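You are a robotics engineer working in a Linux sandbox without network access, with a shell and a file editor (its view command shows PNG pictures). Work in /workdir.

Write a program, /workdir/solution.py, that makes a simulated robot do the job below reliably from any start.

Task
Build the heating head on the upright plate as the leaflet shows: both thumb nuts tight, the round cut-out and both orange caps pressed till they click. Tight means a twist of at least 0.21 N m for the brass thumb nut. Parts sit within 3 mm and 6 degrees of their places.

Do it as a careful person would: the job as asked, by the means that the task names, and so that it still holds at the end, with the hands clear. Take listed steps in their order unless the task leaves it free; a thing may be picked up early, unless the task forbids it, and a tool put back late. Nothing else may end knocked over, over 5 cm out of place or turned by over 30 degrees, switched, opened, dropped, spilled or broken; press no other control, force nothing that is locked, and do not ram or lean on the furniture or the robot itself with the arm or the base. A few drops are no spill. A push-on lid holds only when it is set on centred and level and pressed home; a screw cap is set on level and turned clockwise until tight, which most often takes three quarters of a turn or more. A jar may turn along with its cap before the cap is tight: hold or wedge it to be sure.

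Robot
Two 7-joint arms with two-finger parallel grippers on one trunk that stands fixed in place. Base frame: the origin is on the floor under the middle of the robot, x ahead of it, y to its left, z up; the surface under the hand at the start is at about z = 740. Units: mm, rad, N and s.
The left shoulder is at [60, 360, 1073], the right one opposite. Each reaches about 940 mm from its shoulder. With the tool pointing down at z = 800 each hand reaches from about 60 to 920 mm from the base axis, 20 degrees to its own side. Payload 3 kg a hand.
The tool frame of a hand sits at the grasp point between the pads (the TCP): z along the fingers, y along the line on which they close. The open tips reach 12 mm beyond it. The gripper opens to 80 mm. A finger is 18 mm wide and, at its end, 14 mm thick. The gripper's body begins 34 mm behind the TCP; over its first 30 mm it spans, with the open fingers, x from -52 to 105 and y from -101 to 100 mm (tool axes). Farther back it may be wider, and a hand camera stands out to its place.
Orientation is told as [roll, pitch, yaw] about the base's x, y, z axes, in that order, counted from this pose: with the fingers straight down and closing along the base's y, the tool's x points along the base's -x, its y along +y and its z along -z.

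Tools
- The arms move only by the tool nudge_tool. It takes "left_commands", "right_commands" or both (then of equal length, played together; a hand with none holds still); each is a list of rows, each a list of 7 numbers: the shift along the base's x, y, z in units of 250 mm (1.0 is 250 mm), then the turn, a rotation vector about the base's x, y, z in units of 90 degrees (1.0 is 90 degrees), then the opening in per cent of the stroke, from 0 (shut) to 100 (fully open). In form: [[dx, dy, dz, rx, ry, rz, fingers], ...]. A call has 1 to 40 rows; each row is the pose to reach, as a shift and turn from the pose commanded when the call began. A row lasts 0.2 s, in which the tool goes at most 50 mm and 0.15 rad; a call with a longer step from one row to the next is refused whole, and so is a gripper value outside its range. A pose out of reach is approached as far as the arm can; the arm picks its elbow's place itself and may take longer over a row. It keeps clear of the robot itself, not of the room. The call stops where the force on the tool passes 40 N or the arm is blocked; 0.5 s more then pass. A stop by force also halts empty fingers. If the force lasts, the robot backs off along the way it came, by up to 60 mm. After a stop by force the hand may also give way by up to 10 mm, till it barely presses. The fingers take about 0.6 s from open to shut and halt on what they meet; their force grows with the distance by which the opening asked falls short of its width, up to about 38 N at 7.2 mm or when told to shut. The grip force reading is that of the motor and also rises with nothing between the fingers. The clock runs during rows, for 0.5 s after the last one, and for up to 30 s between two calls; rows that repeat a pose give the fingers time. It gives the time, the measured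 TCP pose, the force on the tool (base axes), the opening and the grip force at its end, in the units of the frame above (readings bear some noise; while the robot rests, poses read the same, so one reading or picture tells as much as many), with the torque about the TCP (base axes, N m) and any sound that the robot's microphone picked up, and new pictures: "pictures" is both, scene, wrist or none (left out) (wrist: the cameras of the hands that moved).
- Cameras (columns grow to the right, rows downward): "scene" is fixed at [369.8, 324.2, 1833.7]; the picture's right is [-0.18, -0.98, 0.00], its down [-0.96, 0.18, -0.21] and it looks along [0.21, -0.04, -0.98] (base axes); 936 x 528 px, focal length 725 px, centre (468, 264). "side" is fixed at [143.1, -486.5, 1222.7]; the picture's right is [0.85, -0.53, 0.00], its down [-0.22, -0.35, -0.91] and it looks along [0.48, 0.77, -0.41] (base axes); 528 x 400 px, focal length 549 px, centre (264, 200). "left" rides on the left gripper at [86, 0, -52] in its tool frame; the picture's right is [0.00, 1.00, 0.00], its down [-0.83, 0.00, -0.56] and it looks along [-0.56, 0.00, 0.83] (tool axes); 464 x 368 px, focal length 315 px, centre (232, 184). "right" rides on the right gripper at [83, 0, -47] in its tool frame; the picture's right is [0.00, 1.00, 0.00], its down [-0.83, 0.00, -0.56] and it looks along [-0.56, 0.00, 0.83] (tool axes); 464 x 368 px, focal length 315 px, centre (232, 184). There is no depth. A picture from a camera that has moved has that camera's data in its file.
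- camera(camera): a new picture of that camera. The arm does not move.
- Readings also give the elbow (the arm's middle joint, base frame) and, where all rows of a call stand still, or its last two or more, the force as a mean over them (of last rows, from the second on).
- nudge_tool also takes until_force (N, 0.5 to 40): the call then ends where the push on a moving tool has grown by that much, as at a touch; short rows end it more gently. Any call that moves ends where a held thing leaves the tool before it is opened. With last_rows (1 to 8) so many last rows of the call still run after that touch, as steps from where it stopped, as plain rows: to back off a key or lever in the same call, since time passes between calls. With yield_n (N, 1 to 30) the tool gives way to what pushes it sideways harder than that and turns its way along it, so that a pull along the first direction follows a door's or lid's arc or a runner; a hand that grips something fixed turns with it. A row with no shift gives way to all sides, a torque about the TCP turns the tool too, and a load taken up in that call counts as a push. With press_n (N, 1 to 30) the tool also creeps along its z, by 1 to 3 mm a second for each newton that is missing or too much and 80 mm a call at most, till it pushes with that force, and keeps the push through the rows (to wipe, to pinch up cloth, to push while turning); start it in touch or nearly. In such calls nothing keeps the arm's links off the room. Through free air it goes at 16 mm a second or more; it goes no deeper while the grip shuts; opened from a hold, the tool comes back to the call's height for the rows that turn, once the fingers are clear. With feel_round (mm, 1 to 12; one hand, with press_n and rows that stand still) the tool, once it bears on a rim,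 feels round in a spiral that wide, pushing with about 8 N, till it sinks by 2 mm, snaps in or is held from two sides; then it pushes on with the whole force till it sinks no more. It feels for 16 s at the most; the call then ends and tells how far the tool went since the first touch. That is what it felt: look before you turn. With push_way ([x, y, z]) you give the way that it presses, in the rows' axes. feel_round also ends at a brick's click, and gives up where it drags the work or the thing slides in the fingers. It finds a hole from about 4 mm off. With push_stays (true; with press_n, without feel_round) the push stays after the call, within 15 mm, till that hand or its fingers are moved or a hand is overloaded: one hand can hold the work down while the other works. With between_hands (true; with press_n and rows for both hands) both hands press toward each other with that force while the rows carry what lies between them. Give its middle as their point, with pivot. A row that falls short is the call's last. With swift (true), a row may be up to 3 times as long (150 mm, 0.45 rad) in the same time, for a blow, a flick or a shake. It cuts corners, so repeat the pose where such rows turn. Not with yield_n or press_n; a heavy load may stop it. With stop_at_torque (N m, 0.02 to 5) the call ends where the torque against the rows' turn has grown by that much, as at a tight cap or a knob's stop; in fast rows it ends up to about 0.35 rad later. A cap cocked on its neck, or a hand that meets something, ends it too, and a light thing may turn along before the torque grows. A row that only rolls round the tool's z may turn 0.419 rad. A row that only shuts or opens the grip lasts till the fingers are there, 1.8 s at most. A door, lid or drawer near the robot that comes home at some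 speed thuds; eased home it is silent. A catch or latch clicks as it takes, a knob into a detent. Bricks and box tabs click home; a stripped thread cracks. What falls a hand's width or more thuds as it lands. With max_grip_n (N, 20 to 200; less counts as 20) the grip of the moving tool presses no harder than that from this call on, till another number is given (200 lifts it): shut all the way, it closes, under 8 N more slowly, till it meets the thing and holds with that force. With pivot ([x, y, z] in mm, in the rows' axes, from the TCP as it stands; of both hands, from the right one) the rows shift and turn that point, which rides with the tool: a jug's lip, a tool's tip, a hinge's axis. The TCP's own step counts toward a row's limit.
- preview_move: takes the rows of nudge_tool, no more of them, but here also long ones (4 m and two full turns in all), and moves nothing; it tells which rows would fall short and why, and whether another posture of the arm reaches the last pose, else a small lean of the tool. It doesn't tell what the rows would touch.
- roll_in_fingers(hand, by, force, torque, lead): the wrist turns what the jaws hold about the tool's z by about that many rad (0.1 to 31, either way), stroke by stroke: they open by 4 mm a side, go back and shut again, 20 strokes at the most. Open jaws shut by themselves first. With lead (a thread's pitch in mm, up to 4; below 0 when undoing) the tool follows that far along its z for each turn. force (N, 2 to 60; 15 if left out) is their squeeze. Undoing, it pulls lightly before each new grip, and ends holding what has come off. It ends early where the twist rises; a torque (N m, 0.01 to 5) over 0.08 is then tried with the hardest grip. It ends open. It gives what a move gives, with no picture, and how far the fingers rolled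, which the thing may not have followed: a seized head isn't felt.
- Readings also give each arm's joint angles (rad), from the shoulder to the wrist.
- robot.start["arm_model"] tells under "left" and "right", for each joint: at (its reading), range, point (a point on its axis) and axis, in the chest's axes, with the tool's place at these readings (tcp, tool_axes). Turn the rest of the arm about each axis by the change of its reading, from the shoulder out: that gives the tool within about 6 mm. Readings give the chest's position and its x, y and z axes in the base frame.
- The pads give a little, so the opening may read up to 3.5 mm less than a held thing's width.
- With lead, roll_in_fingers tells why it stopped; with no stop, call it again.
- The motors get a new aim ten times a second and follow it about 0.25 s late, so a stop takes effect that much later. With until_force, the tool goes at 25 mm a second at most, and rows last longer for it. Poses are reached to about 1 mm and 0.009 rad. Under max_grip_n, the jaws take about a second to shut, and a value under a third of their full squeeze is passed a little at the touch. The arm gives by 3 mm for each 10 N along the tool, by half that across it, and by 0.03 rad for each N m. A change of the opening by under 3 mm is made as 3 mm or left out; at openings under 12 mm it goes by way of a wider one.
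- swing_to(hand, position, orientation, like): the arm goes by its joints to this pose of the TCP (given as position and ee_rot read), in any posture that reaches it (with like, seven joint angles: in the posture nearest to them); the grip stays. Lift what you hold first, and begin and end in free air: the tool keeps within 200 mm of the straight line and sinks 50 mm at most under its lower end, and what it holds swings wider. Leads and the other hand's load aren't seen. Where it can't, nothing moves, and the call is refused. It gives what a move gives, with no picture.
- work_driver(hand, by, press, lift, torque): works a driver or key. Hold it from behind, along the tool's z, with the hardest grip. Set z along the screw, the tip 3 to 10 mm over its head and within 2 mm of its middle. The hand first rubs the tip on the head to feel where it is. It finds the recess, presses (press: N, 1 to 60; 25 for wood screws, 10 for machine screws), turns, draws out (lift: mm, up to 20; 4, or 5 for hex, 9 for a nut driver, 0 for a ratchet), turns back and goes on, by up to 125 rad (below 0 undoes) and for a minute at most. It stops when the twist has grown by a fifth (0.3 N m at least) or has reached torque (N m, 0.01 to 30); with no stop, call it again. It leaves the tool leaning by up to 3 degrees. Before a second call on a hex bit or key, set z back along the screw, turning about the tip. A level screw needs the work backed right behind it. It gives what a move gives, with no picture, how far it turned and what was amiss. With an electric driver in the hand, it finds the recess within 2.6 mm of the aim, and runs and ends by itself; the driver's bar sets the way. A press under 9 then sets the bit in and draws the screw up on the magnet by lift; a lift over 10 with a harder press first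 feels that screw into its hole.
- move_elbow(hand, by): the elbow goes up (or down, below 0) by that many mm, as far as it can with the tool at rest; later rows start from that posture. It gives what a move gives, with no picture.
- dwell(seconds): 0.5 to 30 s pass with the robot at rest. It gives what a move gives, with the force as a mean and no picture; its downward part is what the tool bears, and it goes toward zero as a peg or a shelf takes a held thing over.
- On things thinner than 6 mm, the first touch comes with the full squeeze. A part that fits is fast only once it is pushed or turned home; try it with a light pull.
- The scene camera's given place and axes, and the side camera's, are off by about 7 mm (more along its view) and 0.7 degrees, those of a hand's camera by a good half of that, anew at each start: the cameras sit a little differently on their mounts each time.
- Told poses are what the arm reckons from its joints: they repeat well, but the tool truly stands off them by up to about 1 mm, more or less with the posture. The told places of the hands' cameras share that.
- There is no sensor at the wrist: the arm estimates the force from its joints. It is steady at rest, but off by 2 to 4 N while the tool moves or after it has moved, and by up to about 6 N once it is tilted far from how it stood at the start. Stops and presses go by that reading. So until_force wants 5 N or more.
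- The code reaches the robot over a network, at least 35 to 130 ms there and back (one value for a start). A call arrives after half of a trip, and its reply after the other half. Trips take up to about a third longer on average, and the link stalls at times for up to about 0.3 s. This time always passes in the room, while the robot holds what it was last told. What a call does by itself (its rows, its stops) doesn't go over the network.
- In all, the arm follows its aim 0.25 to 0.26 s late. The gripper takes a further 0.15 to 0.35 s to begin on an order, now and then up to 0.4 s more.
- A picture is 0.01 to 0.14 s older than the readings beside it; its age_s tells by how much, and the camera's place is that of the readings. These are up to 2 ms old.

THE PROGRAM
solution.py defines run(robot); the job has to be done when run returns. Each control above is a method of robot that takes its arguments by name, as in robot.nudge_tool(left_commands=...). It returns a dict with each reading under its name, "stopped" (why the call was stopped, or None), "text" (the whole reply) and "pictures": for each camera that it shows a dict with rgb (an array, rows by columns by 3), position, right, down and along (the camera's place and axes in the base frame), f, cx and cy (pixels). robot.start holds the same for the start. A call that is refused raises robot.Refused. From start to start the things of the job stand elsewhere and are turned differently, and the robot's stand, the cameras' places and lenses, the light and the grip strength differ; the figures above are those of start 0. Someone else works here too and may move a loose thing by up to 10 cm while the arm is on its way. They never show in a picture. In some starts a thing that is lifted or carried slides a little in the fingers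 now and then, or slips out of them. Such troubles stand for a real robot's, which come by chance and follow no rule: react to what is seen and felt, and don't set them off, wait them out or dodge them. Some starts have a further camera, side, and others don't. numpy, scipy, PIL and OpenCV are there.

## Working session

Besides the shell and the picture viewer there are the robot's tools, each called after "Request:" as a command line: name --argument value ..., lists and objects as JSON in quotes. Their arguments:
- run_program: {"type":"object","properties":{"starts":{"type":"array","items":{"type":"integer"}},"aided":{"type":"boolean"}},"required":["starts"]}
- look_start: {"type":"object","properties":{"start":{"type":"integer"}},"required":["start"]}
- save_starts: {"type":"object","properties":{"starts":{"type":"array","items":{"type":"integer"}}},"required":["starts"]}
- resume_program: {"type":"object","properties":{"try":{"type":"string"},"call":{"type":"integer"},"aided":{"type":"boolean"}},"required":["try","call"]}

Start 0 reads:
t: 0.0
left_position: [366.6, 374.2, 1095.4]
left_ee_rot: [0.0, 0.0, 0.002]
left_wrist_force: [0.0, 0.0, 0.0]
left_wrist_torque: [0.0, 0.0, 0.0]
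left_width: 80.0
left_grasp_force: 0.0
left_joint angles: [-0.014, -0.806, -0.028, 2.712, -0.021, 1.234, -0.024]
left_elbow: [-111.0, 359.8, 1351.0]
right_position: [409.4, 32.9, 1109.6]
right_ee_rot: [0.0, 0.0, 0.0]
right_wrist_force: [0.0, 0.0, 0.0]
right_wrist_torque: [0.0, 0.0, 0.0]
right_width: 80.0
right_grasp_force: 0.1
right_joint angles: [0.754, -0.093, 0.087, 2.077, 0.009, 1.157, 0.838]
right_elbow: [93.0, -319.0, 1395.1]
chest position: [-0.0, 0.1, 1073.0]
chest axes: [[1.0, -0.0002, 0.0], [0.0002, 1.0, 0.0], [0.0, 0.0, 1.0]]
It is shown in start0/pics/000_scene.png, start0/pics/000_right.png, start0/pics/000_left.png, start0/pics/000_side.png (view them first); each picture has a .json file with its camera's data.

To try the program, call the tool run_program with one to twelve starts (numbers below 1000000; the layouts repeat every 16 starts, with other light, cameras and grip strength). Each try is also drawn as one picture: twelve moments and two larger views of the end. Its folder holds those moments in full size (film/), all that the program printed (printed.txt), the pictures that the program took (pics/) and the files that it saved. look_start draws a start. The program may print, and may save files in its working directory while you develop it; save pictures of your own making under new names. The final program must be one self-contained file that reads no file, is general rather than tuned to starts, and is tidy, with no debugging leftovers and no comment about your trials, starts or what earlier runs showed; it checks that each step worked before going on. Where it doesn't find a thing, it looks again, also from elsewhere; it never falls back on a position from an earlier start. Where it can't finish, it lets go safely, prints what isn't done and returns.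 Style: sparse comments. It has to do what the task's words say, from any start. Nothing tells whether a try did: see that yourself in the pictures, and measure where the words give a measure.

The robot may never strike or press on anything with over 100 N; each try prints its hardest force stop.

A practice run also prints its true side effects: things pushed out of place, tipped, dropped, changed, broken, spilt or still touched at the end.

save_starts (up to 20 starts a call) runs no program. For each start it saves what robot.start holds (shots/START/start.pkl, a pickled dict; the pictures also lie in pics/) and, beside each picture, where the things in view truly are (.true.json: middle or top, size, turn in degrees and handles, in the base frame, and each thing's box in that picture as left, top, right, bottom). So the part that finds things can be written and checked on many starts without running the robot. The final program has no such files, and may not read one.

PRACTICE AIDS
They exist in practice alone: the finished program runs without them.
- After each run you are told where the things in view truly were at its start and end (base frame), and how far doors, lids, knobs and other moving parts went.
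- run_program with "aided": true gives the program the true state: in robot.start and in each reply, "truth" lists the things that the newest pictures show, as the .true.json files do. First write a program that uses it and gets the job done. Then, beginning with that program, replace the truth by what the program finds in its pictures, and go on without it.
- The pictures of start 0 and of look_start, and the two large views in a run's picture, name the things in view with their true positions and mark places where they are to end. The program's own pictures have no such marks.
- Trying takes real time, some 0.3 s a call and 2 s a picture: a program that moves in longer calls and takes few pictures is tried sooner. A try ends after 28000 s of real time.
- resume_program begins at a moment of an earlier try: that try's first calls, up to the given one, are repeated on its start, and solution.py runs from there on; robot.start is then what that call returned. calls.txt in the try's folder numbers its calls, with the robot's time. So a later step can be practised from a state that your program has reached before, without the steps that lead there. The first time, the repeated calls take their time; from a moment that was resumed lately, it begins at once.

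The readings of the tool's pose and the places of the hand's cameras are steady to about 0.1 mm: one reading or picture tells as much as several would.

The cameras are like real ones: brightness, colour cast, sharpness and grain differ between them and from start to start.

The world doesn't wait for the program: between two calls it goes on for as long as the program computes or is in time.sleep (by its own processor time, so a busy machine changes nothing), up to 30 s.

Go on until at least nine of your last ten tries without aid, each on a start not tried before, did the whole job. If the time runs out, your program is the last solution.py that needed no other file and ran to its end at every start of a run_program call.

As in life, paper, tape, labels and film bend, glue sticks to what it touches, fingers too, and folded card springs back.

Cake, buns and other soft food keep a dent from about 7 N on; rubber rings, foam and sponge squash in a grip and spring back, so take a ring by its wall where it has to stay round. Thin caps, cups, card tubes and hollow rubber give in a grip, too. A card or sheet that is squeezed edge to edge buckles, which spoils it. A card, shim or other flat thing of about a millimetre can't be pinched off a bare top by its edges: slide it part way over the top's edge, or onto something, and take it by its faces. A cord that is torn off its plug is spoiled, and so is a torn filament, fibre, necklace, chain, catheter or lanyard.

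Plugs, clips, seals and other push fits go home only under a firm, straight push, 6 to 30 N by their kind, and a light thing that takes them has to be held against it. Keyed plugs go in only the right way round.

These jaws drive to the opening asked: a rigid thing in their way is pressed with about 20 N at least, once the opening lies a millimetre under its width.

```bash
cd /workdir; ls -laR . | head -50; cat start0/pics/*.json; nproc; free -g; python3 -c "import numpy, scipy, cv2, PIL; print(numpy.__version__, scipy.__version__, cv2.__version__, PIL.__version__)"
```

```text
.:
total 16
drwxr-xr-x  4 agent agent 4096 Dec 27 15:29 .
drwxr-xr-x 22 root  root  4096 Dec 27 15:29 ..
drwxr-xr-x  2 agent agent 4096 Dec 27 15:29 pics
drwxr-xr-x  3 agent agent 4096 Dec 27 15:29 start0

./pics:
total 8
drwxr-xr-x 2 agent agent 4096 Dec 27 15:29 .
drwxr-xr-x 4 agent agent 4096 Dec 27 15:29 ..

./start0:
total 12
drwxr-xr-x 3 agent agent 4096 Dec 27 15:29 .
drwxr-xr-x 4 agent agent 4096 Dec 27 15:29 ..
drwxr-xr-x 2 agent agent 4096 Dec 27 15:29 pics

./start0/pics:
total 1544
drwxr-xr-x 2 agent agent   4096 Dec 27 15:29 .
drwxr-xr-x 3 agent agent   4096 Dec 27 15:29 ..
-rw-r--r-- 1 agent agent    195 Jan  1  1970 000_left.json
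-rw-r--r-- 1 agent agent 270354 Jan  1  1970 000_left.png
-rw-r--r-- 1 agent agent    191 Jan  1  1970 000_right.json
-rw-r--r-- 1 agent agent 225665 Jan  1  1970 000_right.png
-rw-r--r-- 1 agent agent    196 Jan  1  1970 000_scene.json
-rw-r--r-- 1 agent agent 717921 Jan  1  1970 000_scene.png
-rw-r--r-- 1 agent agent    197 Jan  1  1970 000_side.json
-rw-r--r-- 1 agent agent 330659 Jan  1  1970 000_side.png
{"position": [280.6, 374.0, 1146.1], "right": [-0.0005, 1.0, -0.0006], "down": [0.8272, 0.0008, 0.5619], "along": [0.5619, -0.0002, -0.8272], "f": 314.7, "cx": 232.0, "cy": 184.0, "age_s": 0.049}{"position": [327.2, 32.8, 1157.0], "right": [0.0008, 1.0, 0.0002], "down": [0.8271, -0.0007, 0.562], "along": [0.562, -0.0003, -0.8271], "f": 314.7, "cx": 232.0, "cy": 184.0, "age_s": 0.033}{"position": [369.8, 324.2, 1833.7], "right": [-0.1839, -0.9829, 0.0], "down": [-0.9604, 0.1797, -0.2131], "along": [0.2095, -0.0392, -0.977], "f": 725.3, "cx": 468.0, "cy": 264.0, "age_s": 0.023}{"position": [143.1, -486.5, 1222.7], "right": [0.8487, -0.5288, 0.0], "down": [-0.2186, -0.3508, -0.9106], "along": [0.4815, 0.7728, -0.4134], "f": 549.0, "cx": 264.0, "cy": 200.0, "age_s": 0.035}2
               total        used        free      shared  buff/cache   available
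Mem:               3           0           3           0           0           3
Swap:              0           0           0
2.3.5 1.16.1 4.12.0 12.3.0
```

View /workdir/start0/pics/000_scene.png

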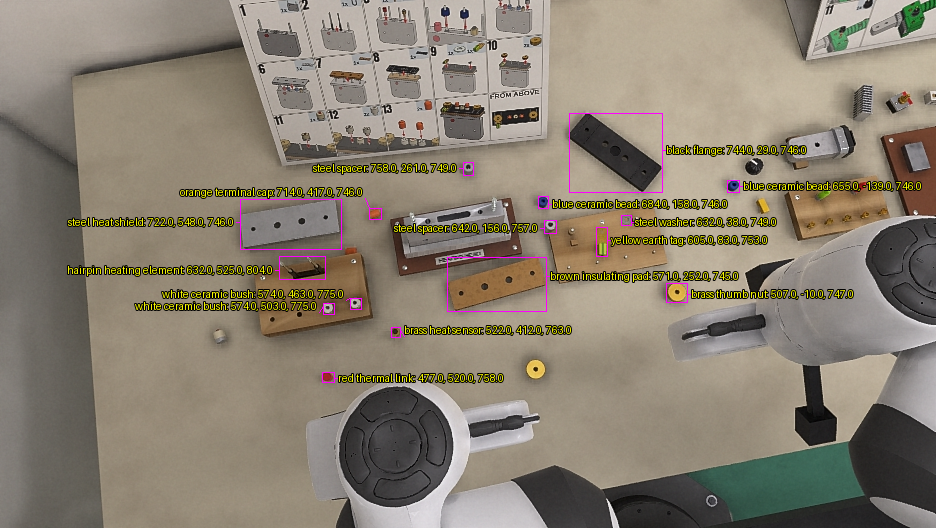

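View /workdir/start0/pics/000_right.png

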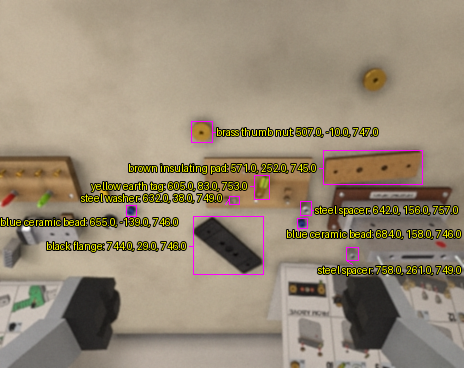

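View /workdir/start0/pics/000_left.png

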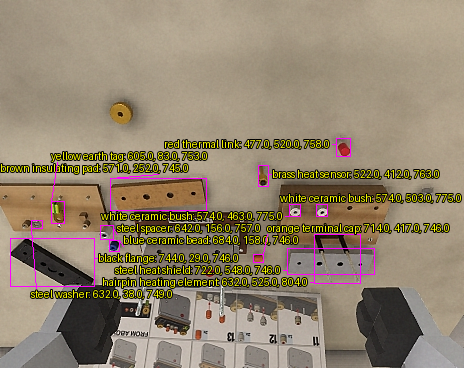

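View /workdir/start0/pics/000_side.png

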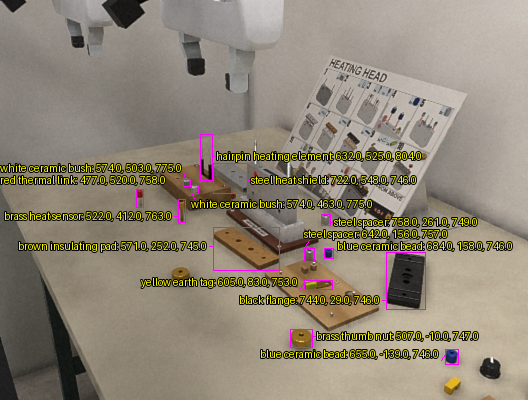

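Request:
save_starts --starts '[0,1,2,3,4,5,6,7,8,9,10,11,12,13,14,15]'

```text
shots/0: start.pkl, pics/000_scene.true.json, pics/000_right.true.json, pics/000_left.true.json, pics/000_side.true.json
shots/1: start.pkl, pics/000_scene.true.json, pics/000_right.true.json, pics/000_left.true.json, pics/000_side.true.json
shots/2: start.pkl, pics/000_scene.true.json, pics/000_right.true.json, pics/000_left.true.json, pics/000_side.true.json
shots/3: start.pkl, pics/000_scene.true.json, pics/000_right.true.json, pics/000_left.true.json, pics/000_side.true.json
shots/4: start.pkl, pics/000_scene.true.json, pics/000_right.true.json, pics/000_left.true.json, pics/000_side.true.json
shots/5: start.pkl, pics/000_scene.true.json, pics/000_right.true.json, pics/000_left.true.json, pics/000_side.true.json
shots/6: start.pkl, pics/000_scene.true.json, pics/000_right.true.json, pics/000_left.true.json, pics/000_side.true.json
shots/7: start.pkl, pics/000_scene.true.json, pics/000_right.true.json, pics/000_left.true.json, pics/000_side.true.json
shots/8: start.pkl, pics/000_scene.true.json, pics/000_right.true.json, pics/000_left.true.json, pics/000_side.true.json
shots/9: start.pkl, pics/000_scene.true.json, pics/000_right.true.json, pics/000_left.true.json, pics/000_side.true.json
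shots/10: start.pkl, pics/000_scene.true.json, pics/000_right.true.json, pics/000_left.true.json, pics/000_side.true.json
shots/11: start.pkl, pics/000_scene.true.json, pics/000_right.true.json, pics/000_left.true.json, pics/000_side.true.json
shots/12: start.pkl, pics/000_scene.true.json, pics/000_right.true.json, pics/000_left.true.json, pics/000_side.true.json
shots/13: start.pkl, pics/000_scene.true.json, pics/000_right.true.json, pics/000_left.true.json, pics/000_side.true.json
shots/14: start.pkl, pics/000_scene.true.json, pics/000_right.true.json, pics/000_left.true.json, pics/000_side.true.json
shots/15: start.pkl, pics/000_scene.true.json, pics/000_right.true.json, pics/000_left.true.json, pics/000_side.true.json
```

```bash
cd /workdir; ls shots/0 shots/0/pics; cat shots/0/pics/000_scene.true.json; echo; python3 -c "
import pickle
d=pickle.load(open('shots/0/start.pkl','rb'))
for k,v in d.items():
    if k=='pictures':
        for c,p in v.items(): print(c,{a:(b.shape if hasattr(b,'shape') and b.ndim>1 else b) for a,b in p.items()})
    else: print(k,repr(v))
"
```

```text
shots/0:
pics
start.pkl

shots/0/pics:
000_left.json
000_left.png
000_left.true.json
000_right.json
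000_right.png
000_right.true.json
000_scene.json
000_scene.png
000_scene.true.json
000_side.json
000_side.png
000_side.true.json
{"time_s": 0.0, "things": [{"name": "hairpin heating element", "centre": [632.0, 525.0, 804.0], "size": [46.0, 8.0, 120.0], "yaw": -90.0, "tilt": 0, "foot_top_z": [744.0, 864.0], "box": [279, 256, 325, 279]}, {"name": "brass heat sensor", "centre": [522.0, 412.0, 763.0], "size": [13.0, 13.0, 46.0], "yaw": 21.0, "tilt": 0, "foot_top_z": [740.0, 786.0], "box": [391, 327, 400, 337]}, {"name": "red thermal link", "centre": [477.0, 520.0, 758.0], "size": [13.0, 13.0, 37.0], "yaw": 118.0, "tilt": 0, "foot_top_z": [740.0, 777.0], "box": [322, 372, 334, 382]}, {"name": "blue ceramic bead", "centre": [684.0, 158.0, 746.0], "size": [15.0, 15.0, 13.0], "yaw": -140.0, "tilt": 0, "foot_top_z": [740.0, 753.0], "box": [538, 196, 548, 208]}, {"name": "steel spacer", "centre": [758.0, 261.0, 749.0], "size": [16.0, 16.0, 18.0], "yaw": -62.0, "tilt": 0, "foot_top_z": [740.0, 758.0], "box": [463, 162, 473, 175]}, {"name": "white ceramic bush", "centre": [574.0, 503.0, 775.0], "size": [15.0, 15.0, 19.0], "yaw": -90.0, "tilt": 0, "foot_top_z": [766.0, 785.0], "box": [323, 303, 334, 314]}, {"name": "blue ceramic bead", "centre": [655.0, -139.0, 746.0], "size": [15.0, 15.0, 13.0], "yaw": -8.0, "tilt": 0, "foot_top_z": [740.0, 753.0], "box": [727, 180, 739, 192]}, {"name": "steel spacer", "centre": [642.0, 156.0, 757.0], "size": [16.0, 16.0, 18.0], "yaw": 92.0, "tilt": 0, "foot_top_z": [748.0, 766.0], "box": [544, 220, 556, 233]}, {"name": "white ceramic bush", "centre": [574.0, 463.0, 775.0], "size": [15.0, 15.0, 19.0], "yaw": -90.0, "tilt": 0, "foot_top_z": [766.0, 785.0], "box": [350, 298, 361, 309]}, {"name": "steel heat shield", "centre": [722.0, 548.0, 746.0], "size":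 [148.0, 53.0, 12.0], "yaw": -91.0, "tilt": 0, "foot_top_z": [740.0, 752.0], "box": [240, 199, 341, 249]}, {"name": "brown insulating pad", "centre": [571.0, 252.0, 745.0], "size": [144.0, 44.0, 10.0], "yaw": 95.0, "tilt": 0, "foot_top_z": [740.0, 750.0], "box": [447, 257, 546, 311]}, {"name": "black flange", "centre": [744.0, 29.0, 746.0], "size": [148.0, 50.0, 13.0], "yaw": 40.0, "tilt": 0, "foot_top_z": [740.0, 753.0], "box": [569, 113, 662, 192]}, {"name": "yellow earth tag", "centre": [605.0, 83.0, 753.0], "size": [16.0, 46.0, 10.0], "yaw": -102.0, "tilt": 0, "foot_top_z": [748.0, 758.0], "box": [596, 227, 607, 256]}, {"name": "steel washer", "centre": [632.0, 38.0, 749.0], "size": [16.0, 15.0, 2.0], "yaw": -94.0, "tilt": 0, "foot_top_z": [748.0, 750.0], "box": [621, 215, 631, 225]}, {"name": "brass thumb nut", "centre": [507.0, -10.0, 747.0], "size": [28.0, 28.0, 15.0], "yaw": -165.0, "tilt": 0, "foot_top_z": [740.0, 755.0], "box": [666, 283, 687, 302]}, {"name": "orange terminal cap", "centre": [714.0, 417.0, 746.0], "size": [13.0, 13.0, 16.0], "yaw": -75.0, "tilt": 90, "foot_top_z": [740.0, 753.0], "box": [369, 208, 381, 219]}]}
stopped None
text 't: 0.0\nleft_position: [366.6, 374.2, 1095.4]\nleft_ee_rot: [0.0, 0.0, 0.002]\nleft_wrist_force: [0.0, 0.0, 0.0]\nleft_wrist_torque: [0.0, 0.0, 0.0]\nleft_width: 80.0\nleft_grasp_force: 0.0\nleft_joint angles: [-0.014, -0.806, -0.028, 2.712, -0.021, 1.234, -0.024]\nleft_elbow: [-111.0, 359.8, 1351.0]\nright_position: [409.4, 32.9, 1109.6]\nright_ee_rot: [0.0, 0.0, 0.0]\nright_wrist_force: [0.0, 0.0, 0.0]\nright_wrist_torque: [0.0, 0.0, 0.0]\nright_width: 80.0\nright_grasp_force: 0.1\nright_joint angles: [0.754, -0.093, 0.087, 2.077, 0.009, 1.157, 0.838]\nright_elbow: [93.0, -319.0, 1395.1]\nchest position: [-0.0, 0.1, 1073.0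]\nchest axes: [[1.0, -0.0002, 0.0], [0.0002, 1.0, 0.0], [0.0, 0.0, 1.0]]'
t 0.0
left_position [366.6, 374.2, 1095.4]
left_ee_rot [0.0, 0.0, 0.002]
left_wrist_force [0.0, 0.0, 0.0]
left_wrist_torque [0.0, 0.0, 0.0]
left_width 80.0
left_grasp_force 0.0
left_joint angles [-0.014, -0.806, -0.028, 2.712, -0.021, 1.234, -0.024]
left_elbow [-111.0, 359.8, 1351.0]
right_position [409.4, 32.9, 1109.6]
right_ee_rot [0.0, 0.0, 0.0]
right_wrist_force [0.0, 0.0, 0.0]
right_wrist_torque [0.0, 0.0, 0.0]
right_width 80.0
right_grasp_force 0.1
right_joint angles [0.754, -0.093, 0.087, 2.077, 0.009, 1.157, 0.838]
right_elbow [93.0, -319.0, 1395.1]
chest position [-0.0, 0.1, 1073.0]
chest axes [[1.0, -0.0002, 0.0], [0.0002, 1.0, 0.0], [0.0, 0.0, 1.0]]
scene {'position': array([ 369.8,  324.2, 1833.7]), 'right': array([-0.1839, -0.9829,  0.    ]), 'down': array([-0.9604,  0.1797, -0.2131]), 'along': array([ 0.2095, -0.0392, -0.977 ]), 'f': 725.3, 'cx': 468.0, 'cy': 264.0, 'age_s': 0.023, 'rgb': (528, 936, 3)}
right {'position': array([ 327.2,   32.8, 1157. ]), 'right': array([8.e-04, 1.e+00, 2.e-04]), 'down': array([ 8.271e-01, -7.000e-04,  5.620e-01]), 'along': array([ 5.620e-01, -3.000e-04, -8.271e-01]), 'f': 314.7, 'cx': 232.0, 'cy': 184.0, 'age_s': 0.033, 'rgb': (368, 464, 3)}
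left {'position': array([ 280.6,  374. , 1146.1]), 'right': array([-5.e-04,  1.e+00, -6.e-04]), 'down': array([8.272e-01, 8.000e-04, 5.619e-01]), 'along': array([ 5.619e-01, -2.000e-04, -8.272e-01]), 'f': 314.7, 'cx': 232.0, 'cy': 184.0, 'age_s': 0.049, 'rgb': (368, 464, 3)}
side {'position': array([ 143.1, -486.5, 1222.7]), 'right': array([ 0.8487, -0.5288,  0.    ]), 'down': array([-0.2186, -0.3508, -0.9106]), 'along': array([ 0.4815,  0.7728, -0.4134]), 'f': 549.0, 'cx': 264.0, 'cy': 200.0, 'age_s': 0.035, 'rgb': (400, 528, 3)}
arm_model {'left': {'at': [-0.01379, -0.80564, -0.02827, 2.71259, -0.02094, 1.23482, -0.02531], 'range': [[-2.86234, 2.86234], [-1.72788, 1.72788], [-2.86234, 2.86234], [0.10472, 3.03687], [-2.86234, 2.86234], [-0.57596, 3.12414], [-3.64774, 2.07694]], 'point': [[60.0, 360.0, 0.0], [60.0, 360.0, 0.0], [-167.9, 356.9, 218.9], [-110.8, 360.0, 278.3], [278.7, 372.0, 229.5], [278.7, 372.0, 229.5], [366.6, 374.2, 122.5]], 'axis': [[0.0, 0.0, -1.0], [-0.0138, 0.9999, 0.0], [0.7213, 0.01, -0.6926], [-0.0334, 0.9992, -0.0204], [-0.9437, -0.0248, 0.3299], [-0.0264, 0.9997, -0.0005], [0.0002, 0.0005, 1.0]], 'slides': [False, False, False, False, False, False, False], 'tcp': [366.6, 374.2, 22.5], 'tool_axes': [[-1.0, -0.0011, 0.0002], [-0.0011, 1.0, -0.0005], [-0.0002, -0.0005, -1.0]]}, 'right': {'at': [0.75416, -0.09268, 0.08692, 2.07659, 0.00873, 1.15698, 0.83741], 'range': [[-2.86234, 2.86234], [-1.72788, 1.72788], [-2.86234, 2.86234], [0.10472, 3.03687], [-2.86234, 2.86234], [-0.57596, 3.12414], [-3.64774, 2.07694]], 'point': [[60.0, -360.0, 0.0], [60.0, -360.0, 0.0], [38.7, -380.0, 314.6], [93.4, -318.8, 322.2], [350.5, -32.5, 243.5], [350.5, -32.5, 243.5], [409.5, 32.9, 136.5]], 'axis': [[0.0, 0.0, 1.0], [-0.6846, 0.7289, 0.0], [-0.0674, -0.0633, 0.9957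], [-0.7451, 0.6669, -0.008], [0.6131, 0.6802, -0.4018], [-0.7428, 0.6696, 0.0], [0.0003, 0.0003, -1.0]], 'slides': [False, False, False, False, False, False, False], 'tcp': [409.5, 33.0, 36.5], 'tool_axes': [[-1.0, 0.0002, -0.0003], [0.0002, 1.0, 0.0003], [0.0003, 0.0003, -1.0]]}}
```

View /workdir/shots/0/pics/000_scene.png

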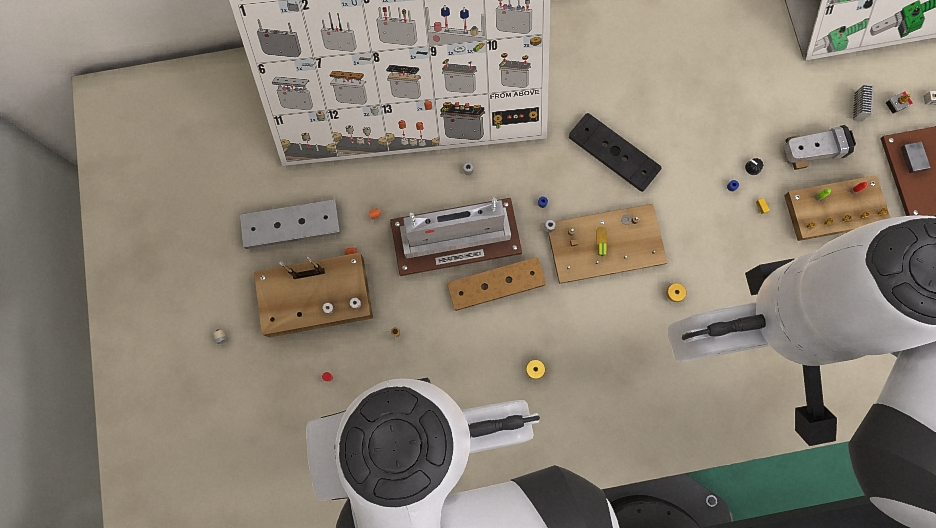

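```bash
cd /workdir; mkdir -p v; python3 -c "
from PIL import Image
for k in range(4):
    im=Image.new('RGB',(1872,1056))
    for i in range(4):
        im.paste(Image.open(f'shots/{4*k+i}/pics/000_scene.png'),((i%2)*936,(i//2)*528))
    im.save(f'v/m{k}.png')
"; python3 -c "
import json,glob
for s in range(16):
    seen={}
    for f in glob.glob(f'shots/{s}/pics/*.true.json'):
        for t in json.load(open(f))['things']:
            seen[(t['name'],tuple(t['centre']))]=t
    if s<3:
        print('---',s)
        for k in sorted(seen): 
            t=seen[k]; print(t['name'],t['centre'],t['size'],t['yaw'],t['tilt'],t['foot_top_z'],{a:b for a,b in t.items() if a not in ('name','centre','size','yaw','tilt','foot_top_z','box')})
    else: print(s,len(seen))
"
```

```text
--- 0
black flange [744.0, 29.0, 746.0] [148.0, 50.0, 13.0] 40.0 0 [740.0, 753.0] {}
blue ceramic bead [655.0, -139.0, 746.0] [15.0, 15.0, 13.0] -8.0 0 [740.0, 753.0] {}
blue ceramic bead [684.0, 158.0, 746.0] [15.0, 15.0, 13.0] -140.0 0 [740.0, 753.0] {}
brass heat sensor [522.0, 412.0, 763.0] [13.0, 13.0, 46.0] 21.0 0 [740.0, 786.0] {}
brass thumb nut [507.0, -10.0, 747.0] [28.0, 28.0, 15.0] -165.0 0 [740.0, 755.0] {}
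brown insulating pad [571.0, 252.0, 745.0] [144.0, 44.0, 10.0] 95.0 0 [740.0, 750.0] {}
hairpin heating element [632.0, 525.0, 804.0] [46.0, 8.0, 120.0] -90.0 0 [744.0, 864.0] {}
orange terminal cap [714.0, 417.0, 746.0] [13.0, 13.0, 16.0] -75.0 90 [740.0, 753.0] {}
red thermal link [477.0, 520.0, 758.0] [13.0, 13.0, 37.0] 118.0 0 [740.0, 777.0] {}
steel heat shield [722.0, 548.0, 746.0] [148.0, 53.0, 12.0] -91.0 0 [740.0, 752.0] {}
steel spacer [642.0, 156.0, 757.0] [16.0, 16.0, 18.0] 92.0 0 [748.0, 766.0] {}
steel spacer [758.0, 261.0, 749.0] [16.0, 16.0, 18.0] -62.0 0 [740.0, 758.0] {}
steel washer [632.0, 38.0, 749.0] [16.0, 15.0, 2.0] -94.0 0 [748.0, 750.0] {}
white ceramic bush [574.0, 463.0, 775.0] [15.0, 15.0, 19.0] -90.0 0 [766.0, 785.0] {}
white ceramic bush [574.0, 503.0, 775.0] [15.0, 15.0, 19.0] -90.0 0 [766.0, 785.0] {}
yellow earth tag [605.0, 83.0, 753.0] [16.0, 46.0, 10.0] -102.0 0 [748.0, 758.0] {}
--- 1
black flange [829.0, 54.0, 746.0] [148.0, 50.0, 13.0] -6.0 0 [740.0, 753.0] {}
blue ceramic bead [530.0, 327.0, 746.0] [15.0, 15.0, 13.0] 107.0 0 [740.0, 753.0] {}
blue ceramic bead [661.0, 128.0, 754.0] [15.0, 15.0, 13.0] 41.0 0 [748.0, 761.0] {}
brass heat sensor [817.0, 524.0, 763.0] [13.0, 13.0, 46.0] -62.0 0 [740.0, 786.0] {}
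brass thumb nut [829.0, 274.0, 747.0] [28.0, 28.0, 15.0] -84.0 0 [740.0, 755.0] {}
brown insulating pad [789.0, 195.0, 745.0] [144.0, 44.0, 10.0] 176.0 0 [740.0, 750.0] {}
hairpin heating element [682.0, 575.0, 804.0] [46.0, 8.0, 120.0] -90.0 0 [744.0, 864.0] {}
orange terminal cap [516.0, 582.0, 746.0] [13.0, 13.0, 16.0] 54.0 90 [740.0, 753.0] {}
red thermal link [671.0, 338.0, 768.0] [13.0, 13.0, 37.0] -91.0 0 [750.0, 787.0] {}
steel heat shield [702.0, 817.0, 746.0] [148.0, 53.0, 12.0] 163.0 0 [740.0, 752.0] {}
steel spacer [604.0, 265.0, 749.0] [16.0, 16.0, 18.0] 174.0 0 [740.0, 758.0] {}
steel spacer [625.0, -43.0, 749.0] [16.0, 16.0, 18.0] 22.0 0 [740.0, 758.0] {}
steel washer [689.0, 85.0, 749.0] [16.0, 15.0, 2.0] -79.0 0 [748.0, 750.0] {}
white ceramic bush [624.0, 513.0, 775.0] [15.0, 15.0, 19.0] -90.0 0 [766.0, 785.0] {}
white ceramic bush [624.0, 553.0, 775.0] [15.0, 15.0, 19.0] -90.0 0 [766.0, 785.0] {}
yellow earth tag [668.0, 160.0, 753.0] [16.0, 46.0, 10.0] -88.0 0 [748.0, 758.0] {}
--- 2
black flange [687.0, 66.0, 746.0] [148.0, 50.0, 13.0] 58.0 0 [740.0, 753.0] {}
blue ceramic bead [646.0, -45.0, 746.0] [15.0, 15.0, 13.0] -78.0 0 [740.0, 753.0] {}
blue ceramic bead [692.0, -35.0, 746.0] [15.0, 15.0, 13.0] 1.0 0 [740.0, 753.0] {}
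brass heat sensor [630.0, 479.0, 763.0] [13.0, 13.0, 46.0] 5.0 0 [740.0, 786.0] {}
brass thumb nut [783.0, -2.0, 747.0] [28.0, 28.0, 15.0] 125.0 0 [740.0, 755.0] {}
brown insulating pad [416.0, 268.0, 745.0] [144.0, 44.0, 10.0] 7.0 0 [740.0, 750.0] {}
hairpin heating element [582.0, 475.0, 804.0] [46.0, 8.0, 120.0] -90.0 0 [744.0, 864.0] {}
orange terminal cap [445.0, 433.0, 746.0] [13.0, 13.0, 16.0] -98.0 90 [740.0, 753.0] {}
red thermal link [486.0, 393.0, 758.0] [13.0, 13.0, 37.0] 67.0 0 [740.0, 777.0] {}
steel heat shield [707.0, 436.0, 746.0] [148.0, 53.0, 12.0] -93.0 0 [740.0, 752.0] {}
steel spacer [487.0, 182.0, 749.0] [16.0, 16.0, 18.0] -10.0 0 [740.0, 758.0] {}
steel spacer [529.0, -97.0, 749.0] [16.0, 16.0, 18.0] 133.0 0 [740.0, 758.0] {}
steel washer [536.0, 80.0, 749.0] [16.0, 15.0, 2.0] -73.0 0 [748.0, 750.0] {}
white ceramic bush [524.0, 413.0, 775.0] [15.0, 15.0, 19.0] -90.0 0 [766.0, 785.0] {}
white ceramic bush [524.0, 453.0, 775.0] [15.0, 15.0, 19.0] -90.0 0 [766.0, 785.0] {}
yellow earth tag [559.0, 36.0, 753.0] [16.0, 46.0, 10.0] -80.0 0 [748.0, 758.0] {}
3 16
4 16
5 16
6 16
7 16
8 16
9 16
10 16
11 16
12 16
13 16
14 16
15 16
```

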